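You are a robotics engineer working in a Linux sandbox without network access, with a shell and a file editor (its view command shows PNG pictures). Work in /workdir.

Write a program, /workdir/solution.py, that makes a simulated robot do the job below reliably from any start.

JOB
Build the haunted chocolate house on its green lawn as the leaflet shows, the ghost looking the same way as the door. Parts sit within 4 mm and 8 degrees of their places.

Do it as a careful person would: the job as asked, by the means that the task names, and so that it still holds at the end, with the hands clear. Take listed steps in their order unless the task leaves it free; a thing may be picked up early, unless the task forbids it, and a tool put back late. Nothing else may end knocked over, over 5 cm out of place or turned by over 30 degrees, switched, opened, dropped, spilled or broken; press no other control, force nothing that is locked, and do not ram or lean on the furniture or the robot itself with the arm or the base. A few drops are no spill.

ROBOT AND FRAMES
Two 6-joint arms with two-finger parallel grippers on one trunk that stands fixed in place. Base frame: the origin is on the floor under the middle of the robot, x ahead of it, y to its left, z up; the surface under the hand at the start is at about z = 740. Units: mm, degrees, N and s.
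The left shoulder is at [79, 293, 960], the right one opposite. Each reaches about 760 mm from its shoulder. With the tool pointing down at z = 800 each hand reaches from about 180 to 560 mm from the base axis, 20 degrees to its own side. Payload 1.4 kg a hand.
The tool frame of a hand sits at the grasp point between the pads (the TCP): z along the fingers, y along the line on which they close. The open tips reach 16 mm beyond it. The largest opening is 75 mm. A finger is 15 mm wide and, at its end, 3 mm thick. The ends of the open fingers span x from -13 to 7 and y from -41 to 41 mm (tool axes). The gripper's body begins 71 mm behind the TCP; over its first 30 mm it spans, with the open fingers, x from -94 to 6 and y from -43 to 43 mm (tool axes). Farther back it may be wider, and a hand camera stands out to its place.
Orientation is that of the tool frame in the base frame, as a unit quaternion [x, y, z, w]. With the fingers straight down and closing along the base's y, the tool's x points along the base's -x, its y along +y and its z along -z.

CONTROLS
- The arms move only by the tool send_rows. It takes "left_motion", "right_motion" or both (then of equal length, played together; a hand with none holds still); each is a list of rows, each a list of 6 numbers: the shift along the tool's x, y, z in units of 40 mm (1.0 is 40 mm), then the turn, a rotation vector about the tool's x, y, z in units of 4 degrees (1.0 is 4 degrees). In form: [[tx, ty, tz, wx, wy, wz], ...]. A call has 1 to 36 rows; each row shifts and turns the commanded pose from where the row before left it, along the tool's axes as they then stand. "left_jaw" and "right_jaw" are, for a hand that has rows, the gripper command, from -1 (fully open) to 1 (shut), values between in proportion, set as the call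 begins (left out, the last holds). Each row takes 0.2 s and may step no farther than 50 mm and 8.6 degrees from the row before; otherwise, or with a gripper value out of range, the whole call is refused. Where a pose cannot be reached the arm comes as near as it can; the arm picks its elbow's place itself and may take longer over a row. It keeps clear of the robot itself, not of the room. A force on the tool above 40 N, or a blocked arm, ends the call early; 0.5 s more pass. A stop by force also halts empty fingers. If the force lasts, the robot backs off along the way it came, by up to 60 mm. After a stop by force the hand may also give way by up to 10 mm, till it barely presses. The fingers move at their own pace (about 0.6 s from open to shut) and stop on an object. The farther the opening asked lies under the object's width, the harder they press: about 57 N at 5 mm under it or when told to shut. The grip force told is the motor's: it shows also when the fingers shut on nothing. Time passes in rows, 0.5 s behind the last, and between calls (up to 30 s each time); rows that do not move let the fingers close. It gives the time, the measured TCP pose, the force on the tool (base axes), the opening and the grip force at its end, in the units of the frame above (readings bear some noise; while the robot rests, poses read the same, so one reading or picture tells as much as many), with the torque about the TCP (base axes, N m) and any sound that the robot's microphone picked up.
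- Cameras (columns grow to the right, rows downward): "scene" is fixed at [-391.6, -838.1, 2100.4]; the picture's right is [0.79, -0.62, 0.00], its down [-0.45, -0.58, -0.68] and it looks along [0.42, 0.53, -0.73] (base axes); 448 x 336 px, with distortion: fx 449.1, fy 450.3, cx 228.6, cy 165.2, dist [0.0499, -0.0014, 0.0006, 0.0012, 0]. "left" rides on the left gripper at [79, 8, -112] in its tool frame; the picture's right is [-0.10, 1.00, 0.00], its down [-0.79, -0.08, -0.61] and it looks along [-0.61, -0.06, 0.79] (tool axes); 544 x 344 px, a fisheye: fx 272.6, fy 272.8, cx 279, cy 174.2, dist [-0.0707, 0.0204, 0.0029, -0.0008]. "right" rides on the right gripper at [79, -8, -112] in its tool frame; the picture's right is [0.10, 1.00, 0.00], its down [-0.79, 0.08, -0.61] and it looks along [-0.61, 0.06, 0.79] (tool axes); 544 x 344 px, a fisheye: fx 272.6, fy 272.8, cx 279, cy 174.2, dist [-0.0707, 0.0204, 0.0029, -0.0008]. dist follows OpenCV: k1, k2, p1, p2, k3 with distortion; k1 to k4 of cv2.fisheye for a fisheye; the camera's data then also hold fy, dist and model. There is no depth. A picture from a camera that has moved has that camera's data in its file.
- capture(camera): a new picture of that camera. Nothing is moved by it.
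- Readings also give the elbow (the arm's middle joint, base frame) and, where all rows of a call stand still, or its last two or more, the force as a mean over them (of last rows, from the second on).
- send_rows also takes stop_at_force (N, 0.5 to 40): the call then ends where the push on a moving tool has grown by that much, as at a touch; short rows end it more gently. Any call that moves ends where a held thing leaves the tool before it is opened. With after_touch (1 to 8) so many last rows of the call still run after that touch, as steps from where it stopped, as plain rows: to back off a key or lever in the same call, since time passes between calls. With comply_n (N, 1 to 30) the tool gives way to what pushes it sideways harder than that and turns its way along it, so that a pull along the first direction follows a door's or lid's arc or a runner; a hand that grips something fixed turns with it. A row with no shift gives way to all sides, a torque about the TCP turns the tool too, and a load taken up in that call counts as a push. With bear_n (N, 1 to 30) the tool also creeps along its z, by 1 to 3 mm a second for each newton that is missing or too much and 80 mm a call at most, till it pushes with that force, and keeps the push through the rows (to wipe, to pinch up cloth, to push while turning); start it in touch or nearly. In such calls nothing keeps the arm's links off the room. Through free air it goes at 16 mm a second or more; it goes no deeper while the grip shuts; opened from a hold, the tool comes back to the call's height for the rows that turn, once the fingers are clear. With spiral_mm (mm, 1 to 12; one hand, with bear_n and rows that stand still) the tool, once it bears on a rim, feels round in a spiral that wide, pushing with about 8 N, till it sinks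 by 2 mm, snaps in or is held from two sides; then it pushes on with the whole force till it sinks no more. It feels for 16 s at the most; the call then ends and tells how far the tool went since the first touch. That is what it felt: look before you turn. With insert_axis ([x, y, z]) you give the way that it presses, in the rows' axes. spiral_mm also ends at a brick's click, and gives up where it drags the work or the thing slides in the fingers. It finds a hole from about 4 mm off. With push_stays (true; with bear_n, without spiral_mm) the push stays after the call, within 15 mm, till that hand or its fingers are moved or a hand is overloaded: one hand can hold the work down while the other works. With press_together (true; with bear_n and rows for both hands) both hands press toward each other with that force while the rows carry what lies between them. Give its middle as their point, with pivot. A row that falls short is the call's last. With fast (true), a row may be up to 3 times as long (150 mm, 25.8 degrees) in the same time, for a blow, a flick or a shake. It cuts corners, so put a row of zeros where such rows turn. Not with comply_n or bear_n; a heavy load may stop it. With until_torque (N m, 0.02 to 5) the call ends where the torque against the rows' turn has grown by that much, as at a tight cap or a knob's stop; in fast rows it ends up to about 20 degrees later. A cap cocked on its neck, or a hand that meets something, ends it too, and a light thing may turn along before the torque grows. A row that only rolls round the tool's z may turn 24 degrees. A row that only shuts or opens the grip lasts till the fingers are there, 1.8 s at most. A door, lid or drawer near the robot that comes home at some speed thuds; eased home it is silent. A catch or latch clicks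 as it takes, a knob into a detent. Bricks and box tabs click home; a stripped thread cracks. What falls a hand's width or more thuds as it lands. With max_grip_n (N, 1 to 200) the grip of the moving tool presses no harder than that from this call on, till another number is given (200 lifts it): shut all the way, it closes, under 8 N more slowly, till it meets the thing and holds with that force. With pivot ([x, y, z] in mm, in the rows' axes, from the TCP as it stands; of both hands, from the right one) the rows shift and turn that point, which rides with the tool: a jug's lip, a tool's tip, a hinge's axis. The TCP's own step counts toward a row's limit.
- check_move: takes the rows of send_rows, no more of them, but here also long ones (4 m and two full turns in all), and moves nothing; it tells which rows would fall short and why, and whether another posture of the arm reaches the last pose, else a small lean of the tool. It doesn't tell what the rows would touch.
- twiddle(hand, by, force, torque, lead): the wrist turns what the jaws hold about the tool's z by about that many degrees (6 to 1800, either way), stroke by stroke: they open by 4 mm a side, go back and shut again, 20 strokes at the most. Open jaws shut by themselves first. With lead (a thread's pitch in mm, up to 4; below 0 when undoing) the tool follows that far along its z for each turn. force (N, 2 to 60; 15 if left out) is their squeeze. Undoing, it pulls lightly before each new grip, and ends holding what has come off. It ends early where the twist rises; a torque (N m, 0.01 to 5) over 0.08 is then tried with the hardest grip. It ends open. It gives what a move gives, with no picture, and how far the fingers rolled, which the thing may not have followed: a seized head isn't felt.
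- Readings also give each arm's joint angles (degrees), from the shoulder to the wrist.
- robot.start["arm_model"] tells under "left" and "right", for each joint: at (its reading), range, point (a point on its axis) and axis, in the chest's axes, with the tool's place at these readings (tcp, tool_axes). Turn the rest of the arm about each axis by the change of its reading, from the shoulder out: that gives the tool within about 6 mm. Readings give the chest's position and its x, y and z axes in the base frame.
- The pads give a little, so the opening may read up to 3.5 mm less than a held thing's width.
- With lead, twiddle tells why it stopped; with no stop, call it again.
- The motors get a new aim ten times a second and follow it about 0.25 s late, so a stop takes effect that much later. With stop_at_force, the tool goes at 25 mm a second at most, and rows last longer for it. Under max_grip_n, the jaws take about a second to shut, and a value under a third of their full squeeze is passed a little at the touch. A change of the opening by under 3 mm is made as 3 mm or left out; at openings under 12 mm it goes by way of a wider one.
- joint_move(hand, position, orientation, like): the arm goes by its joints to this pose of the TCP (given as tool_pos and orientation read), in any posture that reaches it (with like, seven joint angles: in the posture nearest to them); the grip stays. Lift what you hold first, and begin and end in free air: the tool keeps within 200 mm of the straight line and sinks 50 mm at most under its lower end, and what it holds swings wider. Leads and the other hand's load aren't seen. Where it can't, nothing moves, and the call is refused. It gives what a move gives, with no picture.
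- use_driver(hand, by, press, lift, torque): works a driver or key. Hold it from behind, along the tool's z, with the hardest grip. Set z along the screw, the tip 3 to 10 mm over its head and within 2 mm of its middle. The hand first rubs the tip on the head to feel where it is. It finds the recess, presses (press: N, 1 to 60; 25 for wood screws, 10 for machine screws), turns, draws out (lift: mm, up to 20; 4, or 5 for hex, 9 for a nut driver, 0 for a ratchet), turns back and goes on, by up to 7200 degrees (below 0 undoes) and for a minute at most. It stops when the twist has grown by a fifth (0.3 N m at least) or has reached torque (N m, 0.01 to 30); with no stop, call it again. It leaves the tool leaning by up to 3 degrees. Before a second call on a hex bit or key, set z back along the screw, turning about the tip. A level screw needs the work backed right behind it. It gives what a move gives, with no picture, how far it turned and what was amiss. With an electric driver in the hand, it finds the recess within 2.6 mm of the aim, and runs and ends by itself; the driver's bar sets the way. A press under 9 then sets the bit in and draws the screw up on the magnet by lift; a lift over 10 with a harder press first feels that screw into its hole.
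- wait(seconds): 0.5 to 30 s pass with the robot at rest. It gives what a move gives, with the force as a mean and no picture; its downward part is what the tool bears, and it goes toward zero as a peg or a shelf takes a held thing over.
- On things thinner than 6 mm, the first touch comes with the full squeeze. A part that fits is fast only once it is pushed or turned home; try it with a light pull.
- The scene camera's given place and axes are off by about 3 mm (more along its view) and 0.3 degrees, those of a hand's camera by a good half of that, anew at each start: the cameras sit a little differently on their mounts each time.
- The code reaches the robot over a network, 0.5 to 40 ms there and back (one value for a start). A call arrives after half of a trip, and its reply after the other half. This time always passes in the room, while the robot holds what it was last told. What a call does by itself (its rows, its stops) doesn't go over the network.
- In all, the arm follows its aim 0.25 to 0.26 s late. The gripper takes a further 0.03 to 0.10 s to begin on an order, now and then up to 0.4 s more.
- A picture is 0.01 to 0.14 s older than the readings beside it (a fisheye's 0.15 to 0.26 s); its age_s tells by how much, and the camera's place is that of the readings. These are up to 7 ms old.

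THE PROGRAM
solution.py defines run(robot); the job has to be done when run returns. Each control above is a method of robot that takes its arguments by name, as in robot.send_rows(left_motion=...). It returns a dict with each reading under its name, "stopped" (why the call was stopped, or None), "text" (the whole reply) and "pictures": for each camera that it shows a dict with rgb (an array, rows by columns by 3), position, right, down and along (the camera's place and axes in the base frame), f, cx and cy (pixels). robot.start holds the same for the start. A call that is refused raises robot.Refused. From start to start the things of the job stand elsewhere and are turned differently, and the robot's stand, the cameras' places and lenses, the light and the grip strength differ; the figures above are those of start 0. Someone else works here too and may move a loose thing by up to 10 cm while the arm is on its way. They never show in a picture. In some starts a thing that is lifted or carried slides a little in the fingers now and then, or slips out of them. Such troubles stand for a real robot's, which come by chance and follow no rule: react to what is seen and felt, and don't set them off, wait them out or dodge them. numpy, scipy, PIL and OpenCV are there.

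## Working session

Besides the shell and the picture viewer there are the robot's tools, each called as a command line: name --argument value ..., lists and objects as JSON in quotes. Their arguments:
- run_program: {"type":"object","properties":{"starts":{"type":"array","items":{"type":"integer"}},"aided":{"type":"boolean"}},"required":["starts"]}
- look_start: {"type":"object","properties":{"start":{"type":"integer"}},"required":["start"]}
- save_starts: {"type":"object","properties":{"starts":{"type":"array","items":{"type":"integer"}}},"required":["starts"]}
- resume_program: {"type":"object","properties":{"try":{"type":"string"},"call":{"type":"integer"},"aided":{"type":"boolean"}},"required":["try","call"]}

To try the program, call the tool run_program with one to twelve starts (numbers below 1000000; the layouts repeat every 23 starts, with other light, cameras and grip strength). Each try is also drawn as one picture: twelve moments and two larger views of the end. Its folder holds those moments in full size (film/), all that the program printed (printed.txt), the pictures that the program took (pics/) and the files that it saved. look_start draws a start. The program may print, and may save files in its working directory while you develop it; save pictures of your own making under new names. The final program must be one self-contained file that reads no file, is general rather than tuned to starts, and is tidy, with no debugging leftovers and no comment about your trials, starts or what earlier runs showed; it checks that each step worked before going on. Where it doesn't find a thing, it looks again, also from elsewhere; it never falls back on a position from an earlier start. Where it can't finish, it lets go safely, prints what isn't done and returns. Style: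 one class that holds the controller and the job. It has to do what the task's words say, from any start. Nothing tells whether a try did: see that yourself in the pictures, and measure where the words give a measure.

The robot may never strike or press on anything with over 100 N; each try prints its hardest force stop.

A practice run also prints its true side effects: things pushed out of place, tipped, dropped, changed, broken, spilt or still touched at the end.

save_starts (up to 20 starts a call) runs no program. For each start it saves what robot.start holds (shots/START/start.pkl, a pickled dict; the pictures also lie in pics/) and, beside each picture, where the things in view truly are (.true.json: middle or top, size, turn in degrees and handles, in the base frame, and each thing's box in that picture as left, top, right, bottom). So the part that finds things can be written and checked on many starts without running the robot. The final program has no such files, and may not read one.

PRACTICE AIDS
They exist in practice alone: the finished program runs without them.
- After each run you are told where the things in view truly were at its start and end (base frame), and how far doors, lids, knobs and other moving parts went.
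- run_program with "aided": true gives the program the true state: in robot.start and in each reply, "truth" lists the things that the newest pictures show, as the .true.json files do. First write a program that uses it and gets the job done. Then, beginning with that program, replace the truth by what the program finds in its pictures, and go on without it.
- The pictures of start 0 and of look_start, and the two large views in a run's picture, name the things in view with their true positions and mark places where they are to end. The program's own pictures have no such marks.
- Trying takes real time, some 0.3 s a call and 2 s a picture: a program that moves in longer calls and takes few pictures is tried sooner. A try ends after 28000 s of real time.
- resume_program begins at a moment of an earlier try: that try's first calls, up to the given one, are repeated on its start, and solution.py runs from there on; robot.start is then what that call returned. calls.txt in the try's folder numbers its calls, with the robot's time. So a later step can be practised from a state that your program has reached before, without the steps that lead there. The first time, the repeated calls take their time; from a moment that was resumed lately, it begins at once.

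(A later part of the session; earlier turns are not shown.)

View /workdir/v/m.png

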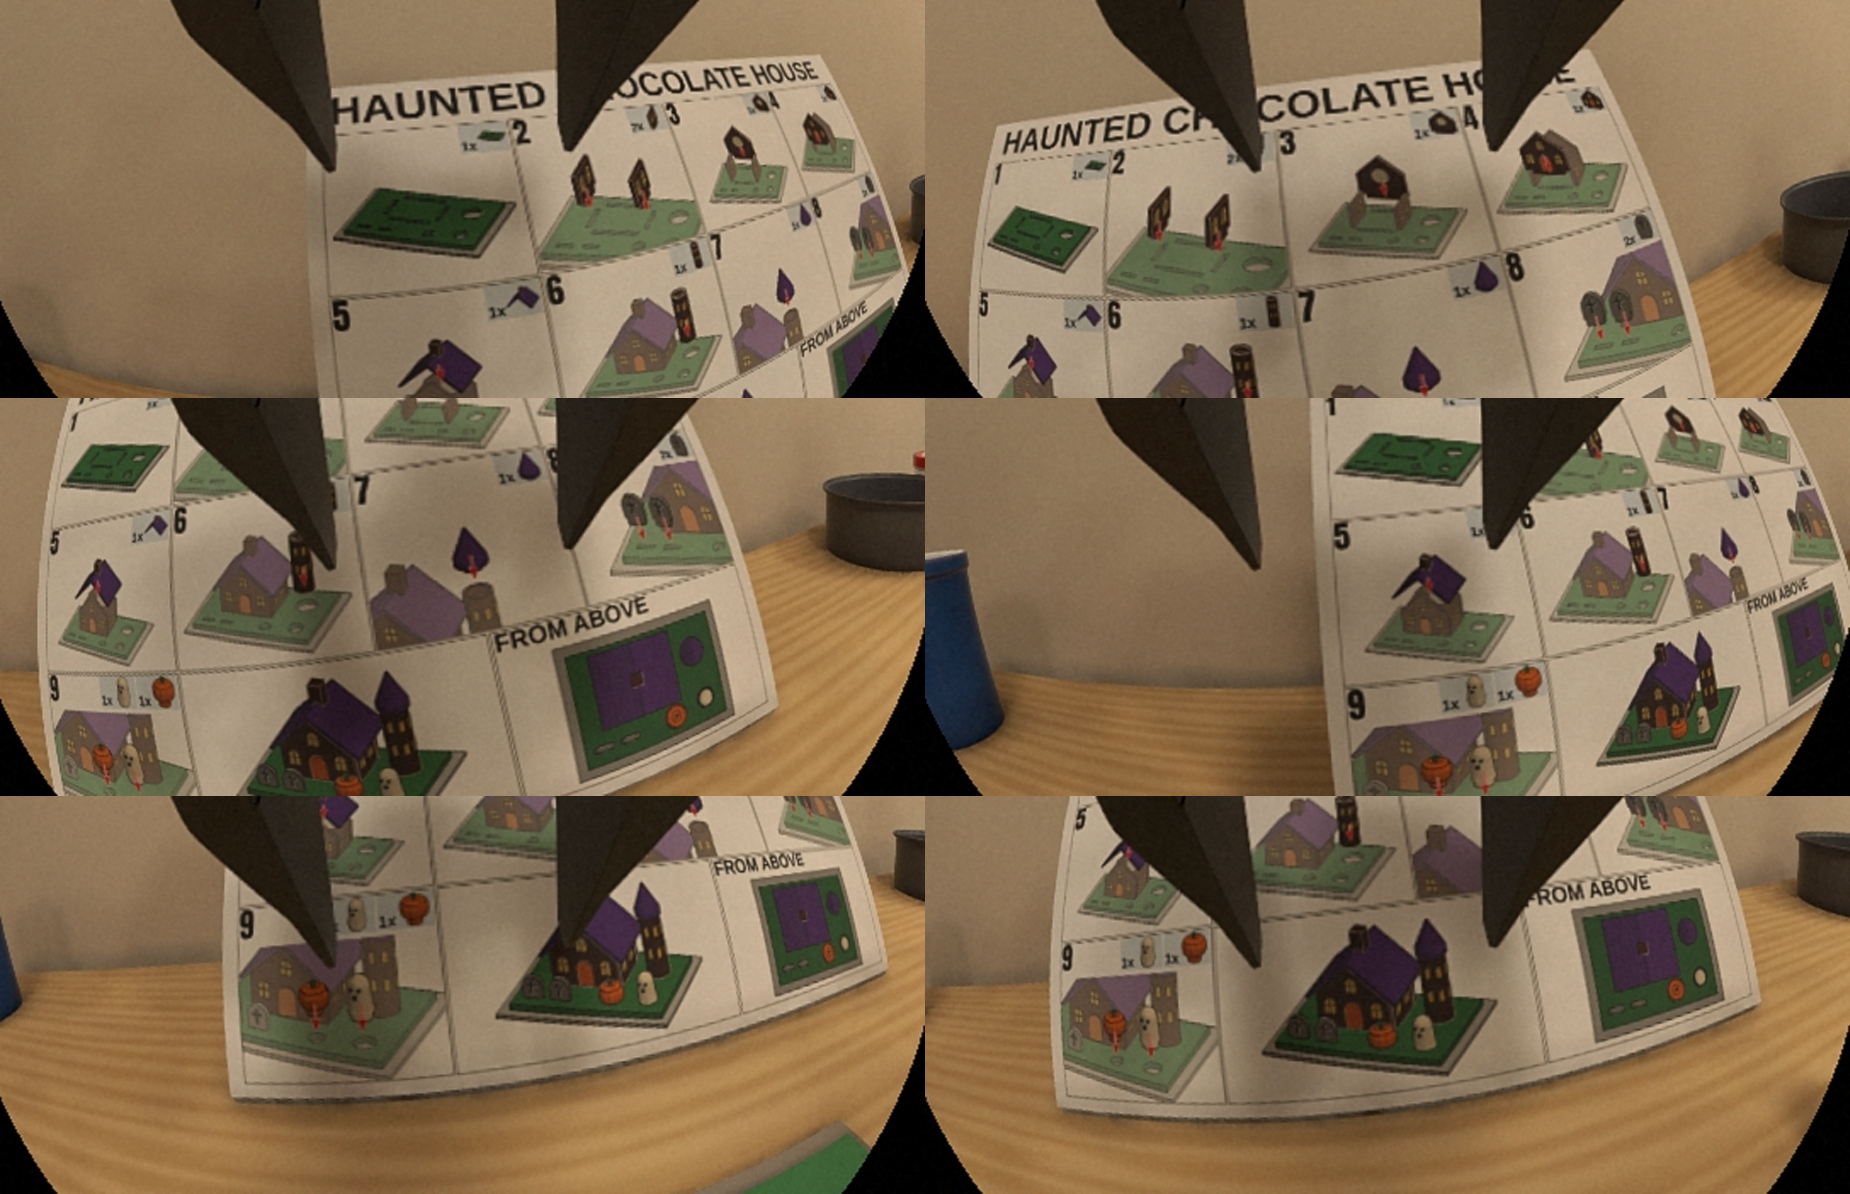

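```bash
cd /workdir
cat >> base.py <<'E'
    def goj(s,h,T,**kw):
        qa,qb=ik(h,s.cmd[h]),ik(h,T)
        n=1
        while True:
            Ts=[fk(h,qa+(qb-qa)*i/n) for i in range(n+1)]
            D=[inv(a)@b for a,b in zip(Ts,Ts[1:])]
            rows=[[float(x) for x in list(d[:3,3]/40)+list(np.degrees(Rot.from_matrix(d[:3,:3]).as_rotvec())/4)] for d in D]
            a=np.array(rows)
            if np.linalg.norm(a[:,:3],axis=1).max()<0.9 and np.linalg.norm(a[:,3:],axis=1).max()<2: break
            n+=1
        rows+=[[0.]*6]
        for i in range(0,len(rows),36):
            s.last=s.r.send_rows(**{h+'_motion':rows[i:i+36]},**kw)
        s.cmd[h]=T
        M=s.meas(h)
        print(h,'t',s.last['t'],'q',np.round(qb),'dq',np.round(np.delete(s.last[h+'_joint angles'],2)-qb,1),'err',np.round(M[:3,3]-T[:3,3],1),'F',s.last[h+'_contact_force'],s.last['stopped'])
        if np.linalg.norm(M[:3,3]-T[:3,3])>15: print(s.last['text'][:300]); s.cmd[h]=M
    def shot(s,c):
        r=s.r.capture(camera=c)
        s.log.append(dict(cam=c,pic=r['pictures'][c],read={k:v for k,v in s.last.items() if k not in('pictures',)},cmd=dict(s.cmd),truth=r.get('truth')))
def ok(h,T,m=4):
    q=ik(h,T)
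    return q is not None and (q>LO+m).all() and (q<HI-m).all() and q[2]>25
CAMT={'left':pose(np.array([[-0.097,0.9953,-0.001],[-0.787,-0.0775,-0.612],[-0.609,-0.0586,0.791]]).T,[78.5,8,-112.7]),'right':pose(np.array([[0.097,0.9953,0],[-0.787,0.0775,-0.612],[-0.609,0.0586,0.791]]).T,[78.5,-8,-112.7])}
def view(h,target,rng,dist=(170,300),zmin=890,tilt=45):
    for i in range(20000):
        R=rz(rng.uniform(-180,180))@ry(rng.uniform(-tilt,30))@rx(rng.uniform(-20,20))@DOWN
        d=np.array([rng.uniform(-0.15,0.15),rng.uniform(-0.35,-0.15),1]);d*=rng.uniform(*dist)/np.linalg.norm(d)
        p=np.array(target)-R@(CAMT[h]@[*d,1])[:3]
        T=pose(R,p)
        if p[2]>zmin and (T@CAMT[h])[2,3]>zmin+30 and ok(h,T) and p[0]<600 and p[0]>200 and (T@CAMT[h])[0,3]<600: return T
E
cat > e2.py <<'E'
def run(robot):
    b=Base(robot)
    rng=np.random.default_rng(int(robot.start['left_tool_pos'][0]))
    tr={t['name']:t['centre'] for t in robot.start['truth']}
    b.goj('right',pose(rz(-30)@DOWN,[280,-420,1000]))
    for name,n,dist in (('chocolate lawn',16,(220,330)),('slotted block',10,(200,300))):
        for i in range(n):
            T=view('left',tr[name],rng,dist,zmin=900 if 'block' in name else 880)
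            b.goj('left',T); b.shot('left')
    b.goj('left',pose(rz(30)@DOWN,[280,420,1000]))
    for name,n,dist in (('chocolate lawn',10,(220,330)),('purple roof',6,(200,260)),('round tower',3,(200,260)),('purple spire',3,(170,240)),('chocolate ghost',3,(170,240)),('chocolate pumpkin',3,(170,240))):
        for i in range(n):
            T=view('right',tr[name],rng,dist,zmin=900)
            if T is None: continue
            b.goj('right',T); b.shot('right')
    b.shot('scene')
    b.save()
E
./mk.sh e2.py
```

```text
(no output)
```

run_program --starts '[19]' --aided true

```text
start 19: the program ran to its end; ended at 148 s after 93 calls; force stops 0; side effects: none; picture: runs/006_start19/film.png
truly, at the start (base frame, mm): chocolate lawn middle [455.0, 56.0, 748.0], turned -84.0 degrees; moon gable middle [541.0, 289.0, 807.0], turned -89.0 degrees; door gable middle [493.0, 288.0, 807.0], turned -89.0 degrees; purple roof middle [494.0, -213.0, 786.0], turned 163.0 degrees; side wall middle [445.0, 288.0, 780.0], turned -89.0 degrees; side wall middle [397.0, 287.0, 780.0], turned -89.0 degrees; round tower middle [311.0, -317.0, 799.0], turned 119.0 degrees; purple spire middle [276.0, -82.0, 772.0], turned -31.0 degrees; tombstone middle [348.0, 315.0, 770.0], turned -89.0 degrees; tombstone middle [349.0, 259.0, 770.0], turned -89.0 degrees; chocolate ghost middle [383.0, -358.0, 769.0], turned 94.0 degrees; chocolate pumpkin middle [292.0, 45.0, 763.0], turned -41.0 degrees; slotted block middle [445.0, 288.0, 749.0], turned -89.0 degrees
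truly, at the end (base frame, mm): chocolate lawn middle [455.0, 56.0, 748.0], turned -84.0 degrees; moon gable middle [541.0, 289.0, 807.0], turned -89.0 degrees; door gable middle [493.0, 288.0, 807.0], turned -89.0 degrees; purple roof middle [494.0, -213.0, 786.0], turned 163.0 degrees; side wall middle [445.0, 288.0, 780.0], turned -89.0 degrees; side wall middle [397.0, 287.0, 780.0], turned -89.0 degrees; round tower middle [311.0, -317.0, 799.0], turned 119.0 degrees; purple spire middle [276.0, -82.0, 772.0], turned -31.0 degrees; tombstone middle [348.0, 315.0, 770.0], turned -89.0 degrees; tombstone middle [349.0, 259.0, 770.0], turned -89.0 degrees; chocolate ghost middle [383.0, -358.0, 769.0], turned 94.0 degrees; chocolate pumpkin middle [292.0, 45.0, 763.0], turned -41.0 degrees; slotted block middle [445.0, 288.0, 749.0], turned -89.0 degrees
 0.3 -0.5  0.5 -0.2  0.1] err [ 0.1 -0.2  0.9] F [0.5, 0.4, 0.7] None
right t 76.7 q [  53.   45.   60.   67.  111. -104.] dq [-0.1  0.2 -0.2 -0.  -0.1 -0.3] err [ 0.5  0.4 -0.5] F [1.2, 1.4, 0.3] None
right t 83.1 q [ 49.  22.  95.  46. 102. 108.] dq [ 0.2  0.   0.3 -0.1  0.2 -0.1] err [-0.6 -0.4 -1.6] F [0.5, 1.0, -0.1] None
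right t 87.1 q [ 38.  51.  42.  78.  83. -27.] dq [ 0.1 -0.2  0.3 -0.5  0.3  0. ] err [1.1 0.7 0.3] F [-0.7, -0.8, -0.3] None
right t 89.3 q [ 36.  36.  74.  51.  78. -78.] dq [ 0.1  0.2 -0.2  0.2  0.3  0.2] err [-0.3 -0.4 -1. ] F [1.8, 1.2, 0.3] None
right t 91.5 q [  54.   27.   92.   40.  114. -107.] dq [-0.   0.2  0.1 -0.1 -0.1  0.4] err [-0.6 -0.5 -2.2] F [1.1, 0.1, 0.1] None
right t 93.2 q [ 41.  46.  54.  74.  84. -95.] dq [ 0.  -0.3  0.2 -0.3  0.5 -0.1] err [ 1.3 -0.5  1.1] F [-0.7, -0.7, -0.2] None
right t 94.7 q [ 50.  58.  40.  70. 103. -76.] dq [-0.  -0.3  0.8 -0.4  0.  -0.3] err [-0.4 -0.8 -1. ] F [-1.3, -2.9, 0.0] None
right t 96.7 q [ 45.  41.  62.  66.  98. -33.] dq [ 0.  -0.1  0.4 -0.2  0.2 -0.2] err [-0.3 -0.2 -0.4] F [1.4, 0.6, 0.2] None
right t 101.8 q [ 28.  37.  75.  54.  68. 113.] dq [ 0.  -0.1  0.2  0.1  0.2 -0.1] err [-0.6 -0.7 -0.5] F [-0.1, 0.2, 0.0] None
right t 102.9 q [ 31.  30.  90.  37.  70. 105.] dq [-0.1 -0.   0.3 -0.1 -0.3 -0.3] err [-0.5 -0.8 -0.6] F [1.0, 1.6, -0.8] None
right t 108.8 q [ 31.  29.  96.  49. 122. -78.] dq [ 0.1  0.2 -0.1 -0.1  0.1 -0. ] err [ 1.   0.3 -0.6] F [1.4, 0.8, -0.2] None
right t 114.8 q [-0. 26. 96. 50. 72. 92.] dq [ 0.1  0.   0.  -0.   0.3 -0.2] err [-0.7 -0.2 -1. ] F [2.0, 0.4, 0.3] None
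right t 120.4 q [ 17.  26.  90.  55.  91. -81.] dq [ 0.1  0.3 -0.3 -0.  -0.1  0.2] err [ 0.9  1.2 -0.9] F [-0.3, -0.3, -0.4] None
right t 121.6 q [ 13.  38.  69.  68.  85. -94.] dq [ 0.1  0.1 -0.  -0.3  0.2  0.2] err [ 1.7  0.5 -0.2] F [-0.7, 0.5, -0.9] None
right t 123.0 q [ 18.  17. 104.  40.  91. -98.] dq [-0.1  0.4 -0.3  0.2 -0.2 -0.2] err [ 0.5  0.2 -1.3] F [1.1, -0.6, 0.5] None
right t 129.8 q [ -3.  50.  55.  83.  73. 106.] dq [ 0.1  0.2 -0.1 -0.2  0.2 -0.2] err [ 0.7  0.  -1.8] F [3.0, -0.6, 0.3] None
right t 133.2 q [-15.  25.  98.  77.  80.  -5.] dq [ 0.1  0.4 -0.4  0.   0.  -0.1] err [ 1.3 -0.1 -1. ] F [0.1, 0.3, 0.9] None
right t 137.4 q [-45.  -3. 137.  50.  60.  93.] dq [ 0.2  0.3 -0.2  0.   0.1 -0.2] err [ 0.2  0.4 -0.2] F [0.8, -0.9, 0.1] None
right t 142.4 q [-25.   2. 121.  57.  67. -51.] dq [ 0.2  0.1  0.1 -0.5 -0.   0.2] err [ 1.1  0.4 -1.1] F [0.3, -0.8, -0.2] None
```

```bash
cd /workdir; python3 - <<'E'
import pickle,cv2
from montage import mont
L=pickle.load(open('runs/006_start19/log.pkl','rb'))
print(len(L))
ims=[]
for i,l in enumerate(L):
    im=l['pic']['rgb'][:,:,::-1].copy(); cv2.putText(im,str(i),(5,20),0,0.7,(0,255,255),2); ims.append(im[:290])
cv2.imwrite('v/m.png',mont([ims[i] for i in (0,1,2,3,4,5,16,17,18,19,20,21)],3))
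cv2.imwrite('v/m2.png',mont(ims[36:48],3))
E
```

```text
46
```

View /workdir/v/m.png

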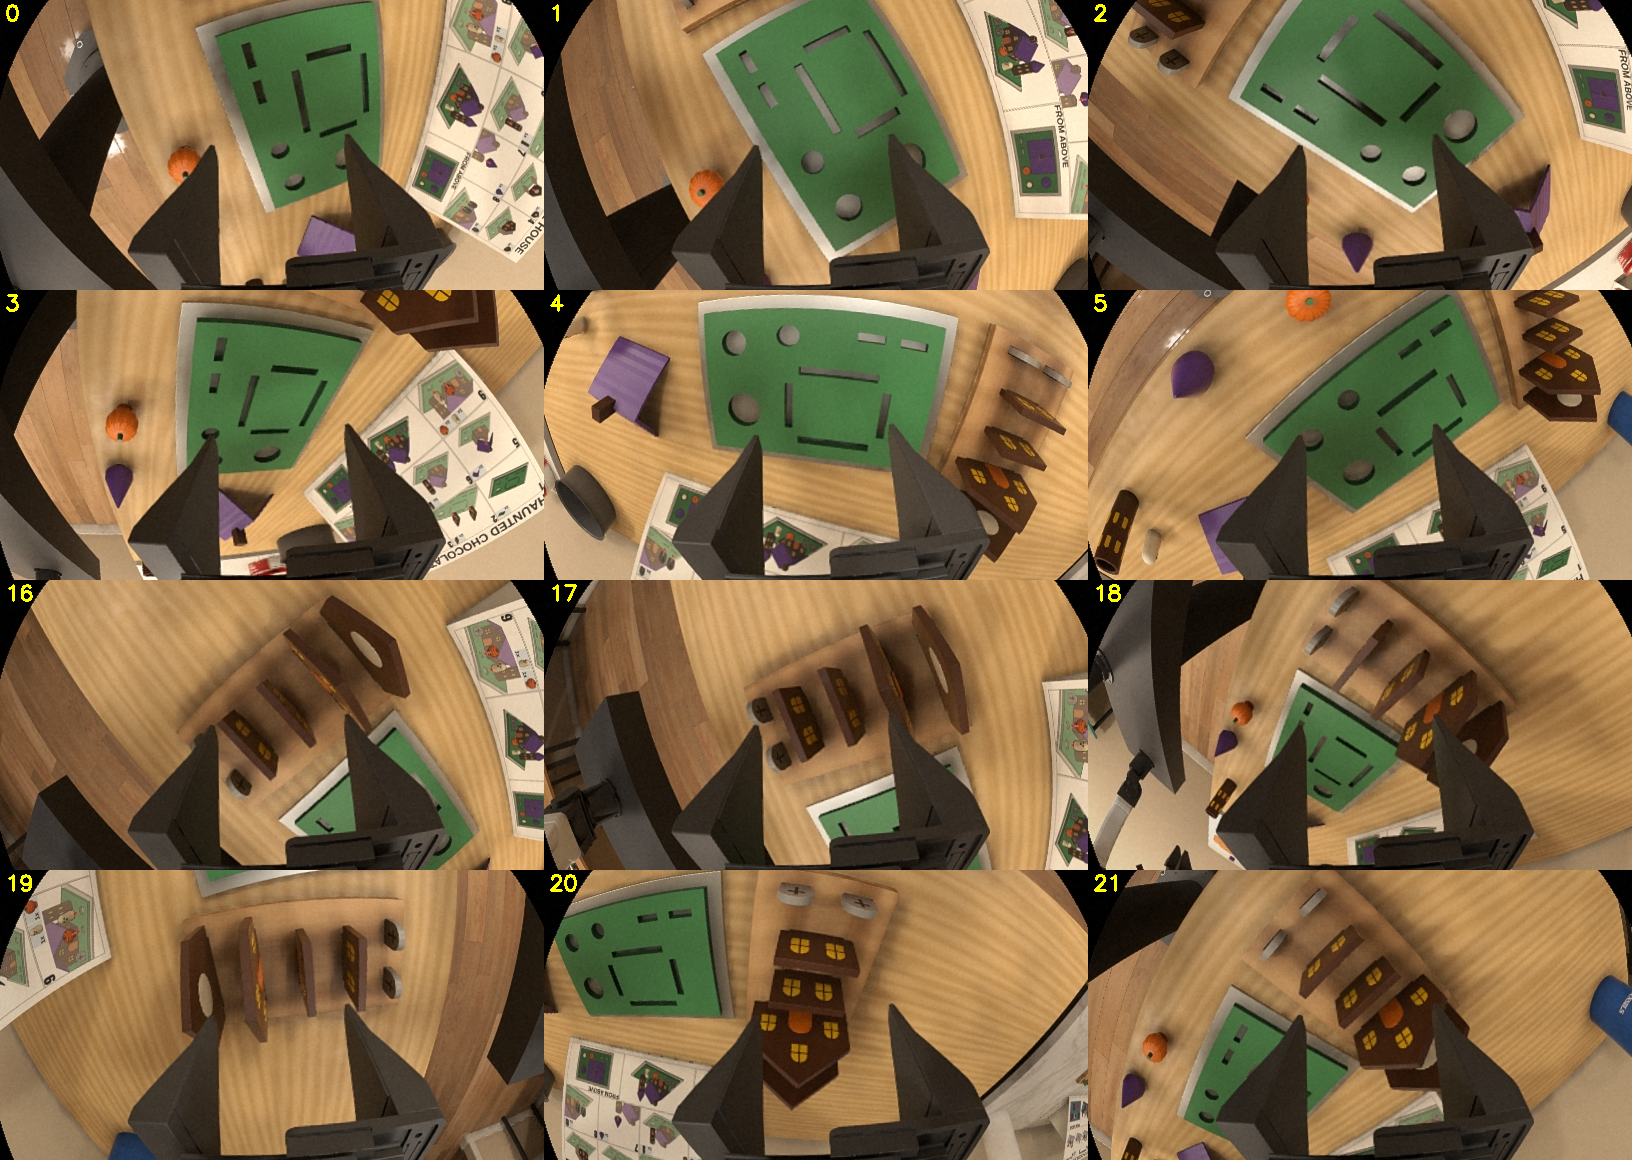

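View /workdir/v/m2.png

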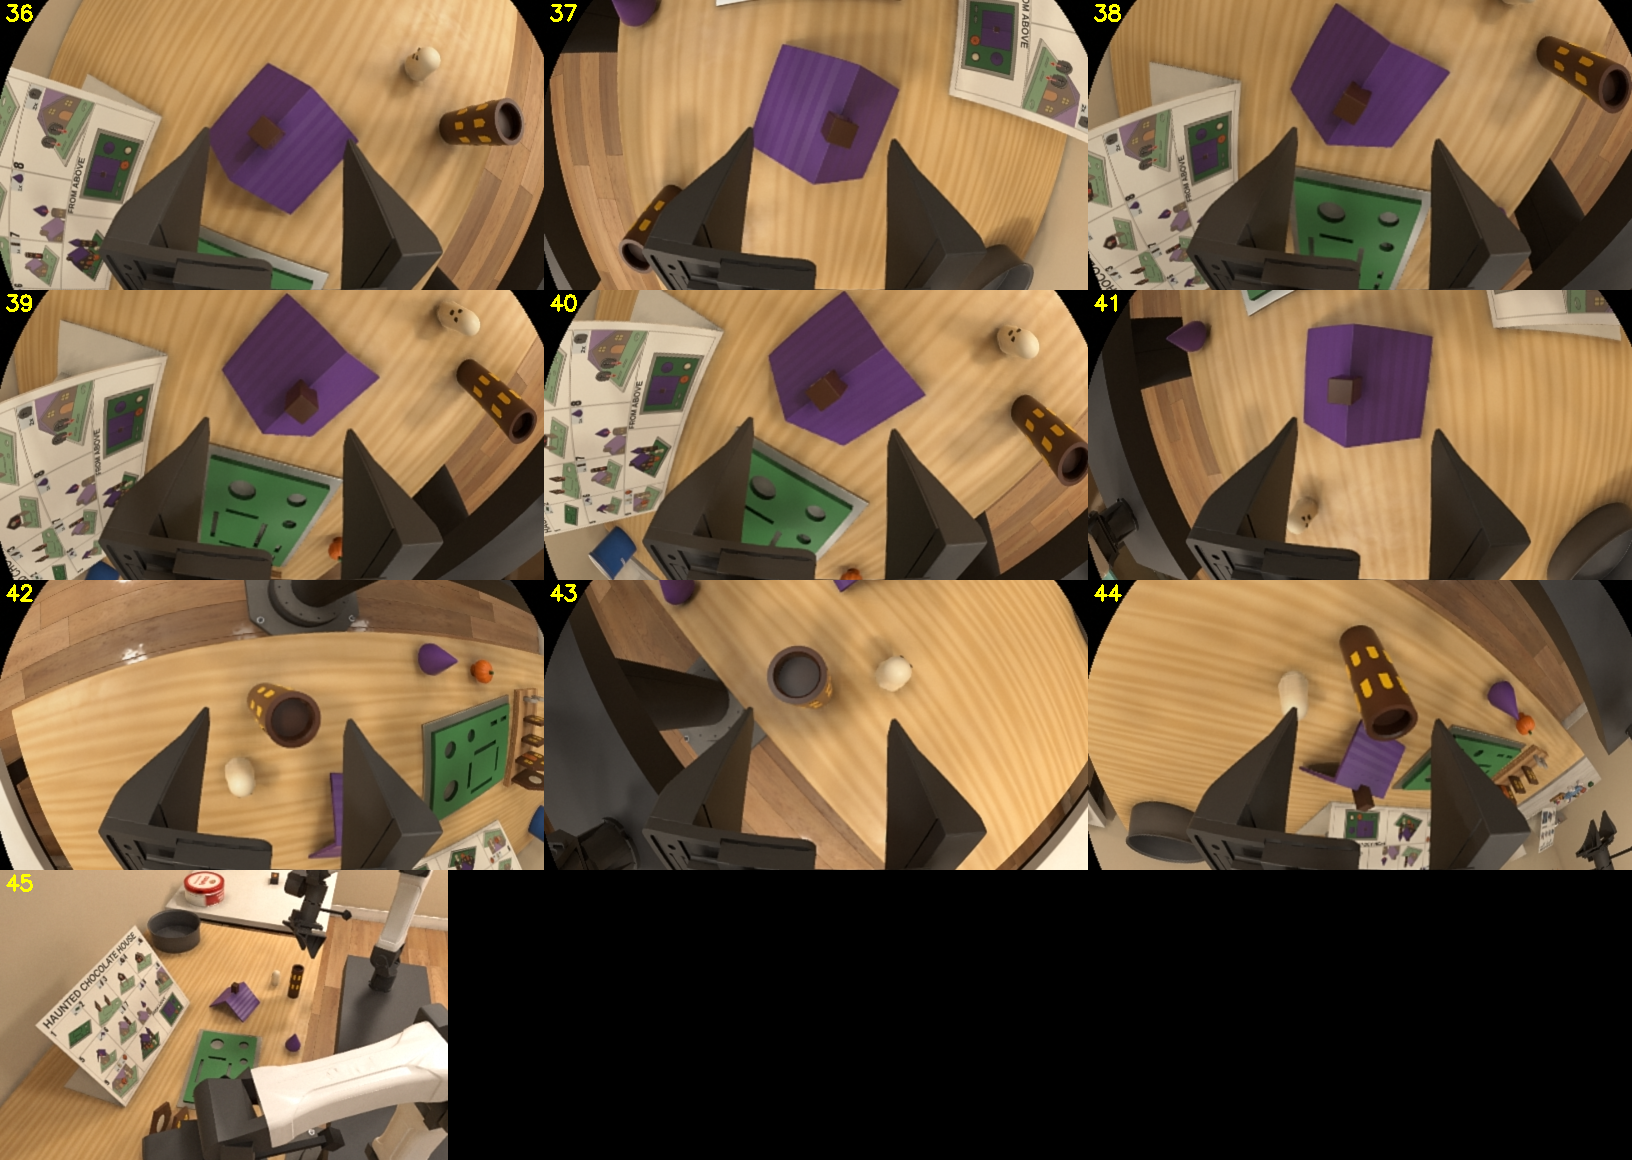

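```bash
cd /workdir; cat > t1.py <<'E'
import pickle,cv2,numpy as np
from cam import *
from scipy.optimize import least_squares
L=pickle.load(open('runs/006_start19/log.pkl','rb'))
p=L[4]['pic']
Tl=pose(rz(-84),[455,56,740])
im=p['rgb'][:,:,::-1].copy()
big=cv2.resize(im,None,fx=4,fy=4,interpolation=cv2.INTER_CUBIC)
for x,y in ((-140,-100),(140,-100),(140,100),(-140,100)):
    u=proj(p,(Tl@[x,y,6,1])[:3]); print(x,y,u)
    cv2.circle(big,tuple(int(v) for v in (u+.5)*4),4,(0,0,255),-1)
cv2.imwrite('v/m.png',big[0:800,560:1760])
E
python3 t1.py
```

```text
-140 -100 [428.81262691  22.51507256]
140 -100 [159.77866811   7.12803473]
140 100 [179.1339117  154.41599338]
-140 100 [389.13083059 181.71588565]
```

View /workdir/v/m.png

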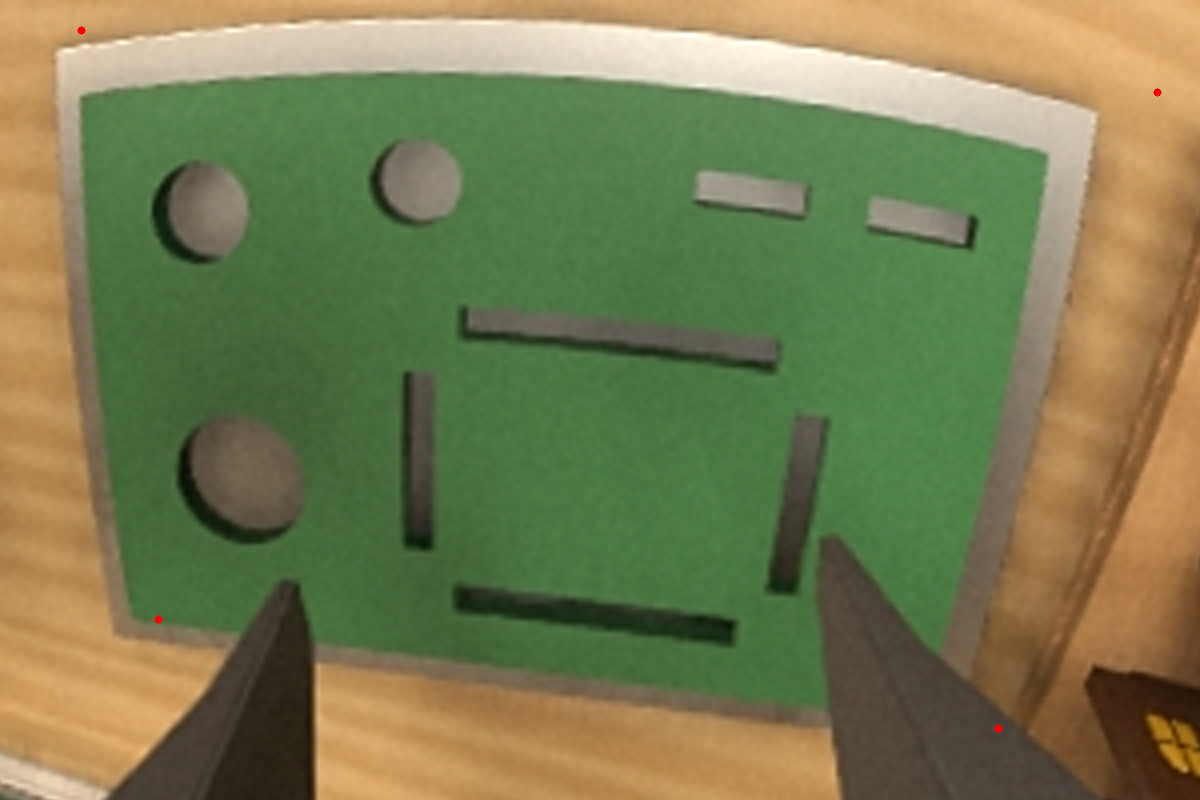

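```bash
cd /workdir; cat >> cam.py <<'E'
def unproj(p,uv,C=None):
    C=campose(p) if C is None else C
    uv=np.asarray(uv,float);x=(uv[...,0]-p['cx'])/p['f'];y=(uv[...,1]-p['cy'])/p['fy']
    k=p['dist'];rd=np.hypot(x,y)+1e-9;th=rd.copy()
    for i in range(8):
        t2=th*th
        th=rd/(1+t2*(k[0]+t2*(k[1]+t2*(k[2]+t2*k[3])))) if p['model']=='fisheye' else rd/(1+t2*(k[0]+t2*k[1]))
    if p['model']!='fisheye': th=np.arctan(th)
    return np.stack([x/rd*np.sin(th),y/rd*np.sin(th),np.cos(th)],-1)@C[:3,:3].T
def onplane(p,uv,z,C):
    d=unproj(p,uv,C); return C[:3,3]+d*((z-C[2,3])/d[...,2])[...,None]
def twist(x): return pose(Rot.from_rotvec(np.radians(x[3:6])).as_matrix(),x[:3])
def untwist(T): return np.r_[T[:3,3],np.degrees(Rot.from_matrix(T[:3,:3]).as_rotvec())]
E
cat > t1.py <<'E'
import pickle,cv2,numpy as np
from cam import *
from scipy.optimize import least_squares
np.set_printoptions(precision=1,suppress=True,linewidth=200)
L=pickle.load(open('runs/006_start19/log.pkl','rb'))
p=L[4]['pic']
Tl=pose(rz(-84),[455,56,740])
C0=inv(Tl)@campose(p)
f=lambda a:(np.array(a,float)+[560.5,.5])/4-.5
uv=f([(1097,114),(56,50),(115,633),(1047,153),(81,97),(133,618)])
X=np.array([(-140,-100,6),(140,-100,6),(140,100,6),(-130,-90,16),(130,-90,16),(130,90,16)])
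r=least_squares(lambda x:(proj(p,X,C0@twist(x))-uv).ravel(),np.zeros(6))
print(r.x,r.fun); C=C0@twist(r.x)
for n,pts in dict(t1=[(870,197),(976,214),(971,250),(865,229)],t2=[(698,170),(811,184),(807,219),(694,202)],front=[(461,306),(782,341),(776,374),(460,338)],right=[(404,371),(435,373),(433,551),(405,548)],left=[(797,414),(830,417),(797,595),(767,592)],back=[(455,584),(737,621),(733,646),(454,611)],ghost=[(153,210),(249,210),(200,161),(200,264)],pump=[(372,183),(463,183),(417,139),(417,226)],tower=[(178,470),(303,490),(235,416),(248,544)]).items():
    P=onplane(p,f(pts),16,C)[:,:2]; print(n,P.tolist() and np.round(P,1).tolist(),P.mean(0),np.ptp(P,axis=0))
E
python3 t1.py
```

```text
[14.5  9.  -8.9  2.4  0.6 -1.4] [-2.3  1.2  1.8  1.8  1.8 -1.2  2.3 -0.9 -2.3 -2.1 -1.3  1.2]
t1 [[-85.7, -67.2], [-112.4, -68.4], [-112.6, -58.8], [-85.5, -58.8]] [-99.  -63.3] [27.   9.6]
t2 [[-43.8, -67.4], [-71.1, -67.9], [-71.2, -58.8], [-43.5, -59.0]] [-57.4 -63.2] [27.6  9.1]
front [[13.3, -25.2], [-69.0, -25.9], [-68.6, -16.8], [13.4, -16.3]] [-27.7 -21. ] [82.3  9.6]
right [[28.7, -5.6], [20.0, -5.7], [20.3, 48.9], [28.7, 49.1]] [24.4 21.7] [ 8.7 54.8]
left [[-75.5, -6.7], [-84.1, -7.4], [-83.9, 46.4], [-75.4, 47.0]] [-79.7  19.8] [ 8.6 54.4]
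back [[13.6, 59.0], [-68.5, 57.8], [-68.6, 66.3], [13.9, 68.3]] [-27.4  62.9] [82.4 10.5]
ghost [[103.6, -51.1], [73.1, -50.3], [87.9, -64.9], [89.0, -34.6]] [ 88.4 -50.2] [30.5 30.3]
pump [[37.9, -57.9], [13.9, -58.8], [26.2, -70.2], [25.6, -46.5]] [ 25.9 -58.4] [24.1 23.6]
tower [[101.8, 30.8], [59.9, 33.7], [80.5, 11.7], [79.7, 54.1]] [80.5 32.6] [41.9 42.4]
```

```bash
cd /workdir; cat > t2.py <<'E'
import pickle,cv2,numpy as np,sys
from cam import *
from scipy.optimize import least_squares
from scipy.ndimage import map_coordinates,gaussian_filter1d
from montage import mont
np.set_printoptions(precision=2,suppress=True,linewidth=200)
L=pickle.load(open('runs/006_start19/log.pkl','rb'))
Tl=pose(rz(-84),[455,56,740])
G=dict(gx=128,gy=88,hx=-28,hy=21,gab=42,gl=42,sw=4.7,sx=52,sl=28,t1=-99,t2=-57,ty=-63,tl=14,ghx=88,ghy=-50,ghr=15,px=26,py=-58,pr=12,twx=80,twy=32,twr=21,pz=6)
def rect(cx,cy,a,b,z,sgn,na,nb):
    P=[];N=[]
    for t in (np.arange(na)+.5)/na*2-1:
        for s in(-1,1): P.append((cx+t*(a-1.5),cy+s*b,z));N.append((0,s*sgn,0))
    for t in (np.arange(nb)+.5)/nb*2-1:
        for s in(-1,1): P.append((cx+s*a,cy+t*(b-1.5),z));N.append((s*sgn,0,0))
    return P,N
def circ(cx,cy,r,z):
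    a=np.arange(16)*np.pi/8
    return [(cx+r*np.cos(t),cy+r*np.sin(t),z) for t in a],[(-np.cos(t),-np.sin(t),0) for t in a]
def model(g):
    parts=[rect(0,0,g['gx'],g['gy'],16,1,24,16),rect(g['hx'],g['hy']-g['gab'],g['gl'],g['sw'],16,-1,10,2),rect(g['hx'],g['hy']+g['gab'],g['gl'],g['sw'],16,-1,10,2),
      rect(g['hx']-g['sx'],g['hy'],g['sw'],g['sl'],16,-1,2,8),rect(g['hx']+g['sx'],g['hy'],g['sw'],g['sl'],16,-1,2,8),rect(g['t1'],g['ty'],g['tl'],g['sw'],16,-1,4,2),rect(g['t2'],g['ty'],g['tl'],g['sw'],16,-1,4,2),
      circ(g['ghx'],g['ghy'],g['ghr'],16),circ(g['px'],g['py'],g['pr'],16),circ(g['twx'],g['twy'],g['twr'],16)]
    P=np.array(sum([p[0] for p in parts],[]),float);N=np.array(sum([p[1] for p in parts],[]),float)
    p,n=rect(0,0,140,100,g['pz'],1,20,14)
    kind=np.r_[np.zeros(len(P),int),np.ones(len(p),int)]
    return np.r_[P,p],np.r_[N,n],kind
def measure(p,C,P,N,kind,rng):
    im=p['rgb'].astype(np.float32)
    S=[im[...,1]-0.88*im[...,0], im[...,2]-0.75*im[...,0]]
    T=np.cross(N,[0,0,1.]);u=proj(p,P,C);t=proj(p,P+T*.1,C)-u;n=np.c_[-t[:,1],t[:,0]];n/=np.linalg.norm(n,axis=1)[:,None]
    n*=np.sign(((proj(p,P+N*.1,C)-u)*n).sum(1))[:,None]
    s=np.arange(-rng-2,rng+2.01,.25)
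    q=u[:,None]+s[None,:,None]*n[:,None];tt=np.c_[-n[:,1],n[:,0]][:,None]
    prof=[sum(map_coordinates(a,[(q+k*tt)[...,1],(q+k*tt)[...,0]],order=1) for k in(-1,0,1))/3 for a in S]
    prof=np.where(kind[:,None]==0,prof[0],prof[1])
    g=-gaussian_filter1d(prof,3,axis=1,order=1)*4
    g[:,:8]=0;g[:,-8:]=0
    i=g.argmax(1);a=np.arange(len(i));y0,y1,y2=g[a,i-1],g[a,i],g[a,i+1]
    off=s[i]+.25*.5*(y0-y2)/(y0-2*y1+y2-1e-9)
    ok=(y1>6)&(u[:,0]>4)&(u[:,0]<540)&(u[:,1]>4)&(u[:,1]<340)&(np.abs(off)<rng-.3)
    ok&=~((u[:,1]>120)&(u[:,0]>90)&(u[:,0]<460)&((np.abs(u[:,0]-280)>55)|(u[:,1]>250)))
    facing=((C[:3,3]-P)*N).sum(1)>0
    return u+off[:,None]*n,n,ok,facing
if __name__=='__main__':
  idx=list(range(16))+list(range(26,36))
  Cs={}
  P,N,kind=model(G)
  for i in idx:
    p=L[i]['pic'];C0=inv(Tl)@campose(p)
    im=p['rgb'].astype(np.float32);M=cv2.GaussianBlur(((im[...,1]-0.88*im[...,0])>20).astype(np.float32),(0,0),1.5)
    k0=kind==0
    best=None
    for ax in np.arange(-6,6.1,.75):
      for ay in np.arange(-6,6.1,.75):
        C=C0@twist([0,0,0,ax,ay,0]);a=proj(p,P[k0]-N[k0]*4,C);b=proj(p,P[k0]+N[k0]*4,C)
        sc=(map_coordinates(M,a.T[::-1],order=0)-map_coordinates(M,b.T[::-1],order=0)).sum()
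        if best is None or sc>best[0]: best=(sc,C)
    C=best[1]
    for rng in (10,8,5,3,2):
        m,n,ok,fc=measure(p,C,P,N,kind,rng);ok&=k0
        r=least_squares(lambda x:((proj(p,P[ok],C@twist(x))-m[ok])*n[ok]).sum(1),np.zeros(6),loss='cauchy',f_scale=rng/4)
        C=C@twist(r.x)
    Cs[i]=C
  keys=list(G)
  for it in range(4):
    P,N,kind=model(G);Ms={}
    for i in idx:
        m,n,ok,fc=measure(L[i]['pic'],Cs[i],P,N,kind,3 if it<2 else 2);Ms[i]=(m,n,ok&(~fc|(kind==0)),np.where(fc,.2,1))
    def res(x):
        g=dict(zip(keys,x[:len(keys)]));P=model(g)[0];o=[]
        for j,i in enumerate(idx):
            m,n,ok,w=Ms[i];o.append(((proj(L[i]['pic'],P[ok],Cs[i]@twist(x[len(keys)+6*j:][:6]))-m[ok])*n[ok]).sum(1)*w[ok])
        return np.concatenate(o)
    r=least_squares(res,np.r_[[G[k] for k in keys],np.zeros(6*len(idx))],loss='cauchy',f_scale=.4,max_nfev=8)
    G=dict(zip(keys,r.x));
    for j,i in enumerate(idx): Cs[i]=Cs[i]@twist(r.x[len(keys)+6*j:][:6])
    print({k:round(float(v),2) for k,v in G.items()},np.median(np.abs(r.fun)),len(r.fun))
  for i in idx:
    l=L[i];h=l['cam'];Tr=pose(Rot.from_quat(l['read'][h+'_orientation']).as_matrix(),l['read'][h+'_tool_pos'])
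    Tt=Tl@Cs[i]@inv(campose(l['pic']))@Tr
    print(i,h,np.delete(l['read'][h+'_joint angles'],2),'tool',untwist(inv(Tr)@Tt),'base',Tt[:3,3]-Tr[:3,3],np.degrees(Rot.from_matrix(Tt[:3,:3]@Tr[:3,:3].T).as_rotvec()), 'dq',ik(h,Tt)-ik(h,Tr))
  pickle.dump((G,Cs),open('lawnfit.pkl','wb'))
E
time python3 t2.py
```

```text
{'gx': 127.72, 'gy': 86.71, 'hx': -26.51, 'hy': 21.75, 'gab': 41.98, 'gl': 41.11, 'sw': 4.6, 'sx': 51.89, 'sl': 27.04, 't1': -99.16, 't2': -56.55, 'ty': -61.66, 'tl': 13.91, 'ghx': 88.39, 'ghy': -50.34, 'ghr': 14.99, 'px': 26.75, 'py': -58.12, 'pr': 11.8, 'twx': 80.62, 'twy': 31.77, 'twr': 20.92, 'pz': 8.25} 0.11898673348391342 5459
{'gx': 124.86, 'gy': 84.86, 'hx': -25.02, 'hy': 21.75, 'gab': 41.04, 'gl': 40.4, 'sw': 4.45, 'sx': 50.98, 'sl': 26.38, 't1': -95.9, 't2': -53.87, 'ty': -60.15, 'tl': 13.51, 'ghx': 87.92, 'ghy': -48.22, 'ghr': 14.56, 'px': 27.9, 'py': -56.17, 'pr': 11.5, 'twx': 79.87, 'twy': 31.7, 'twr': 20.5, 'pz': 4.75} 0.07382823130853841 5560
{'gx': 124.92, 'gy': 84.91, 'hx': -25.0, 'hy': 21.73, 'gab': 41.03, 'gl': 40.42, 'sw': 4.46, 'sx': 50.97, 'sl': 26.39, 't1': -95.91, 't2': -53.86, 'ty': -60.17, 'tl': 13.5, 'ghx': 87.91, 'ghy': -48.23, 'ghr': 14.57, 'px': 27.93, 'py': -56.2, 'pr': 11.51, 'twx': 79.89, 'twy': 31.68, 'twr': 20.5, 'pz': 4.7} 0.06689202051865173 5602
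{'gx': 124.96, 'gy': 84.92, 'hx': -24.89, 'hy': 21.78, 'gab': 41.03, 'gl': 40.47, 'sw': 4.47, 'sx': 51.01, 'sl': 26.41, 't1': -95.86, 't2': -53.75, 'ty': -60.18, 'tl': 13.5, 'ghx': 88.08, 'ghy': -48.13, 'ghr': 14.6, 'px': 28.1, 'py': -56.18, 'pr': 11.51, 'twx': 80.01, 'twy': 31.72, 'twr': 20.49, 'pz': 4.7} 0.06400577045255293 5600
0 left [ 39.4   9.2 114.4  36.9  96.7 -53.9] tool [15.18  0.38  1.88  3.04  1.58 -0.58] base [ 1.81 14.83 -3.27] [1.46 3.06 0.74] dq [-2.57  1.27 -1.54  3.43 -1.27 -1.51]
1 left [ 52.5  52.1  59.6  75.5 116.9 -53.8] tool [12.6   1.76  4.31  2.65  1.39  0.53] base [ 5.92 11.89  1.97] [2.07 2.02 0.92] dq [-1.63  1.74 -3.17  3.92 -0.19 -0.83]
2 left [ 35.5  37.5  75.1  63.   90.1 -94.5] tool [12.59 -5.66  0.41  3.32 -0.36 -1.03] base [ 3.81 13.26 -0.73] [1.79 2.82 1.02] dq [-1.73  2.59 -4.36  5.11 -0.16 -0.7 ]
3 left [ 24.2   4.4 121.8  24.8  85.7 -39.9] tool [12.05  2.62  1.37  2.67  2.14 -1.11] base [-1.16 11.07 -5.49] [0.49 3.54 0.43] dq [-2.22  1.85 -1.97  3.68 -1.65 -1.16]
4 left [24.3 40.3 68.8 65.2 82.  38.2] tool [-1.96  7.64 -4.09 -1.97  2.62 -1.57] base [0.01 8.46 2.7 ] [1.26 3.23 1.08] dq [-1.09  2.67 -4.88  5.66 -0.15  0.  ]
5 left [ 48.   42.5  66.2  70.6 106.3  23. ] tool [ 4.55 11.02  1.47 -0.84  3.14 -0.05] base [ 0.59 11.97  0.84] [1.97 2.4  0.94] dq [-1.33  1.33 -2.    3.63 -0.42 -0.4 ]
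6 left [  30.4   29.8   83.4   57.2   92.1 -105.4] tool [ 8.75 -5.85  0.37  3.01 -0.87 -0.69] base [ 2.25 10.27 -0.56] [1.43 2.77 0.79] dq [-1.37  2.31 -4.03  4.81 -0.21 -0.56]
7 left [ 37.2  33.8  73.7  70.7  97.7 -98.1] tool [-2.85 -6.64 -1.73  2.68  3.53 -0.66] base [-6.86  2.58  1.25] [ 4.3  -0.69  1.06] dq [ 1.73  0.92 -0.73  2.4   3.83  2.8 ]
8 left [ 39.9  37.1  74.7  63.   96.5 -60.8] tool [15.15  0.5   0.66  3.16  1.4  -0.71] base [ 3.26 14.82  0.24] [1.83 2.82 1.06] dq [-1.93  1.98 -3.32  4.59 -0.41 -0.86]
9 left [21.4 55.2 43.8 83.1 73.2 78.5] tool [-4.37  0.95 -4.84 -2.86  0.78 -1.7 ] base [2.13 5.27 3.34] [1.06 3.15 0.77] dq [ -0.74   6.44 -12.65   9.52  -0.15   0.03]
10 left [ 13.8  30.5  88.1  55.4  74.1 -22.7] tool [ 4.99  4.41 -4.75  1.47  2.86 -1.83] base [-1.41  7.62  2.61] [0.52 3.57 0.85] dq [-1.18  2.53 -4.19  5.35 -0.34 -0.31]
11 left [37.2 28.4 87.1 50.1 99.6  0.5] tool [ 8.92  8.17  1.46  0.46  3.41 -0.27] base [-1.96 11.8  -2.33] [1.46 3.05 0.69] dq [-1.43  1.33 -1.66  3.57 -0.78 -0.59]
12 left [ 49.6  44.   64.2  74.  113.3 105.1] tool [-7.89  3.73  5.56 -3.18 -0.41  0.23] base [ 2.58  9.76 -2.28] [2.04 2.25 1.06] dq [-1.19  2.23 -3.37  4.09 -0.35 -0.16]
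13 left [ 45.8  52.4  50.   77.2 113.7 102.7] tool [-6.01  4.17  6.85 -3.34 -0.41  0.35] base [ 1.48  8.92 -4.32] [2.06 2.48 1.02] dq [-0.97  3.43 -5.46  5.26 -0.32  0.05]
14 left [ 24.1  15.3 106.6  40.9  81.9  89.9] tool [-6.47  2.05 -0.1  -3.51  0.27 -1.51] base [ 1.06  6.56 -1.38] [1.   3.59 0.88] dq [-1.16  2.31 -3.49  4.89 -0.57 -0.13]
15 left [ 36.3  17.  104.3  40.3  94.2  -3.8] tool [ 9.98  9.95 -0.44  1.01  3.43 -0.92] base [-1.18 13.94 -1.8 ] [1.13 3.41 0.87] dq [-2.18  1.16 -1.56  3.78 -1.38 -0.94]
26 right [  52.6   45.5   60.1   67.3  111.1 -104.5] tool [-1.66  4.88  3.52 -2.13  0.87 -0.3 ] base [-2.11 -4.27 -4.04] [-2.25  0.07 -0.55] dq [ 0.3   1.08 -0.7   1.73  1.39  0.76]
27 right [ 48.9  22.   95.2  45.9 101.9 107.8] tool [-9.77 -2.18  7.13  1.18 -2.51 -1.29] base [ 5.27 -9.05 -6.44] [-3.03 -0.26  0.25] dq [-0.59  1.22 -0.92  1.48  1.88 -1.45]
28 right [ 38.3  50.4  42.4  77.9  83.7 -26.6] tool [ 0.22 -1.07  2.6   0.4   2.21 -0.01] base [ 1.03 -0.16 -2.62] [-2.18  0.56 -0.01] dq [ 0.39  3.83 -6.43  4.38  1.41  0.2 ]
29 right [ 36.6  35.8  73.9  50.9  78.1 -77.8] tool [ 0.77  5.05  4.53 -1.83  1.85  0.09] base [-3.44 -1.01 -5.81] [-2.45  0.86 -0.13] dq [ 0.7   1.47 -1.58  2.21  1.63  0.34]
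30 right [  53.7   27.7   92.3   40.2  113.9 -106.2] tool [-2.47  7.34  5.44 -2.2   0.72 -1.11] base [-1.75 -5.6  -7.43] [-2.54  0.24 -0.22] dq [ 0.16  0.91  0.26  1.    1.36 -0.08]
31 right [ 40.6  45.6  53.9  73.9  84.9 -95.2] tool [ 0.86  5.32  2.5  -1.98  1.36  0.16] base [-2.99 -4.03 -3.19] [-2.36  0.42 -0.16] dq [ 0.42  0.93 -0.93  1.82  1.57  0.43]
32 right [ 49.6  57.2  41.2  70.1 102.7 -75.8] tool [ 1.42  3.14  3.86 -1.65  1.57 -0.72] base [-0.6  -2.91 -4.24] [-2.34  0.49  0.03] dq [ 0.18  2.55 -3.76  3.3   1.15 -0.07]
33 right [ 44.9  40.7  62.7  65.6  98.1 -33.5] tool [ 0.5  -0.34  3.29 -0.12  2.21 -0.59] base [ 0.99 -0.44 -3.17] [-2.21  0.58  0.09] dq [ 0.29  2.5  -3.33  2.82  1.17 -0.01]
34 right [ 27.7  37.   75.4  53.7  67.8 112.7] tool [-10.81  -0.19   5.46   0.87  -2.12   0.38] base [ 1.41 -7.29 -9.57] [-2.21  0.7  -0.14] dq [-0.41  1.13 -0.74  1.51  1.54 -0.68]
35 right [ 30.6  30.   90.4  37.1  69.4 104.6] tool [-11.78  -0.62   5.82   1.48  -2.15   0.65] base [  4.57  -7.14 -10.05] [-2.44  0.96 -0.57] dq [-0.57  1.7  -1.7   2.28  1.51 -0.62]
real	0m12.063s
user	0m15.608s
sys	0m0.300s
```

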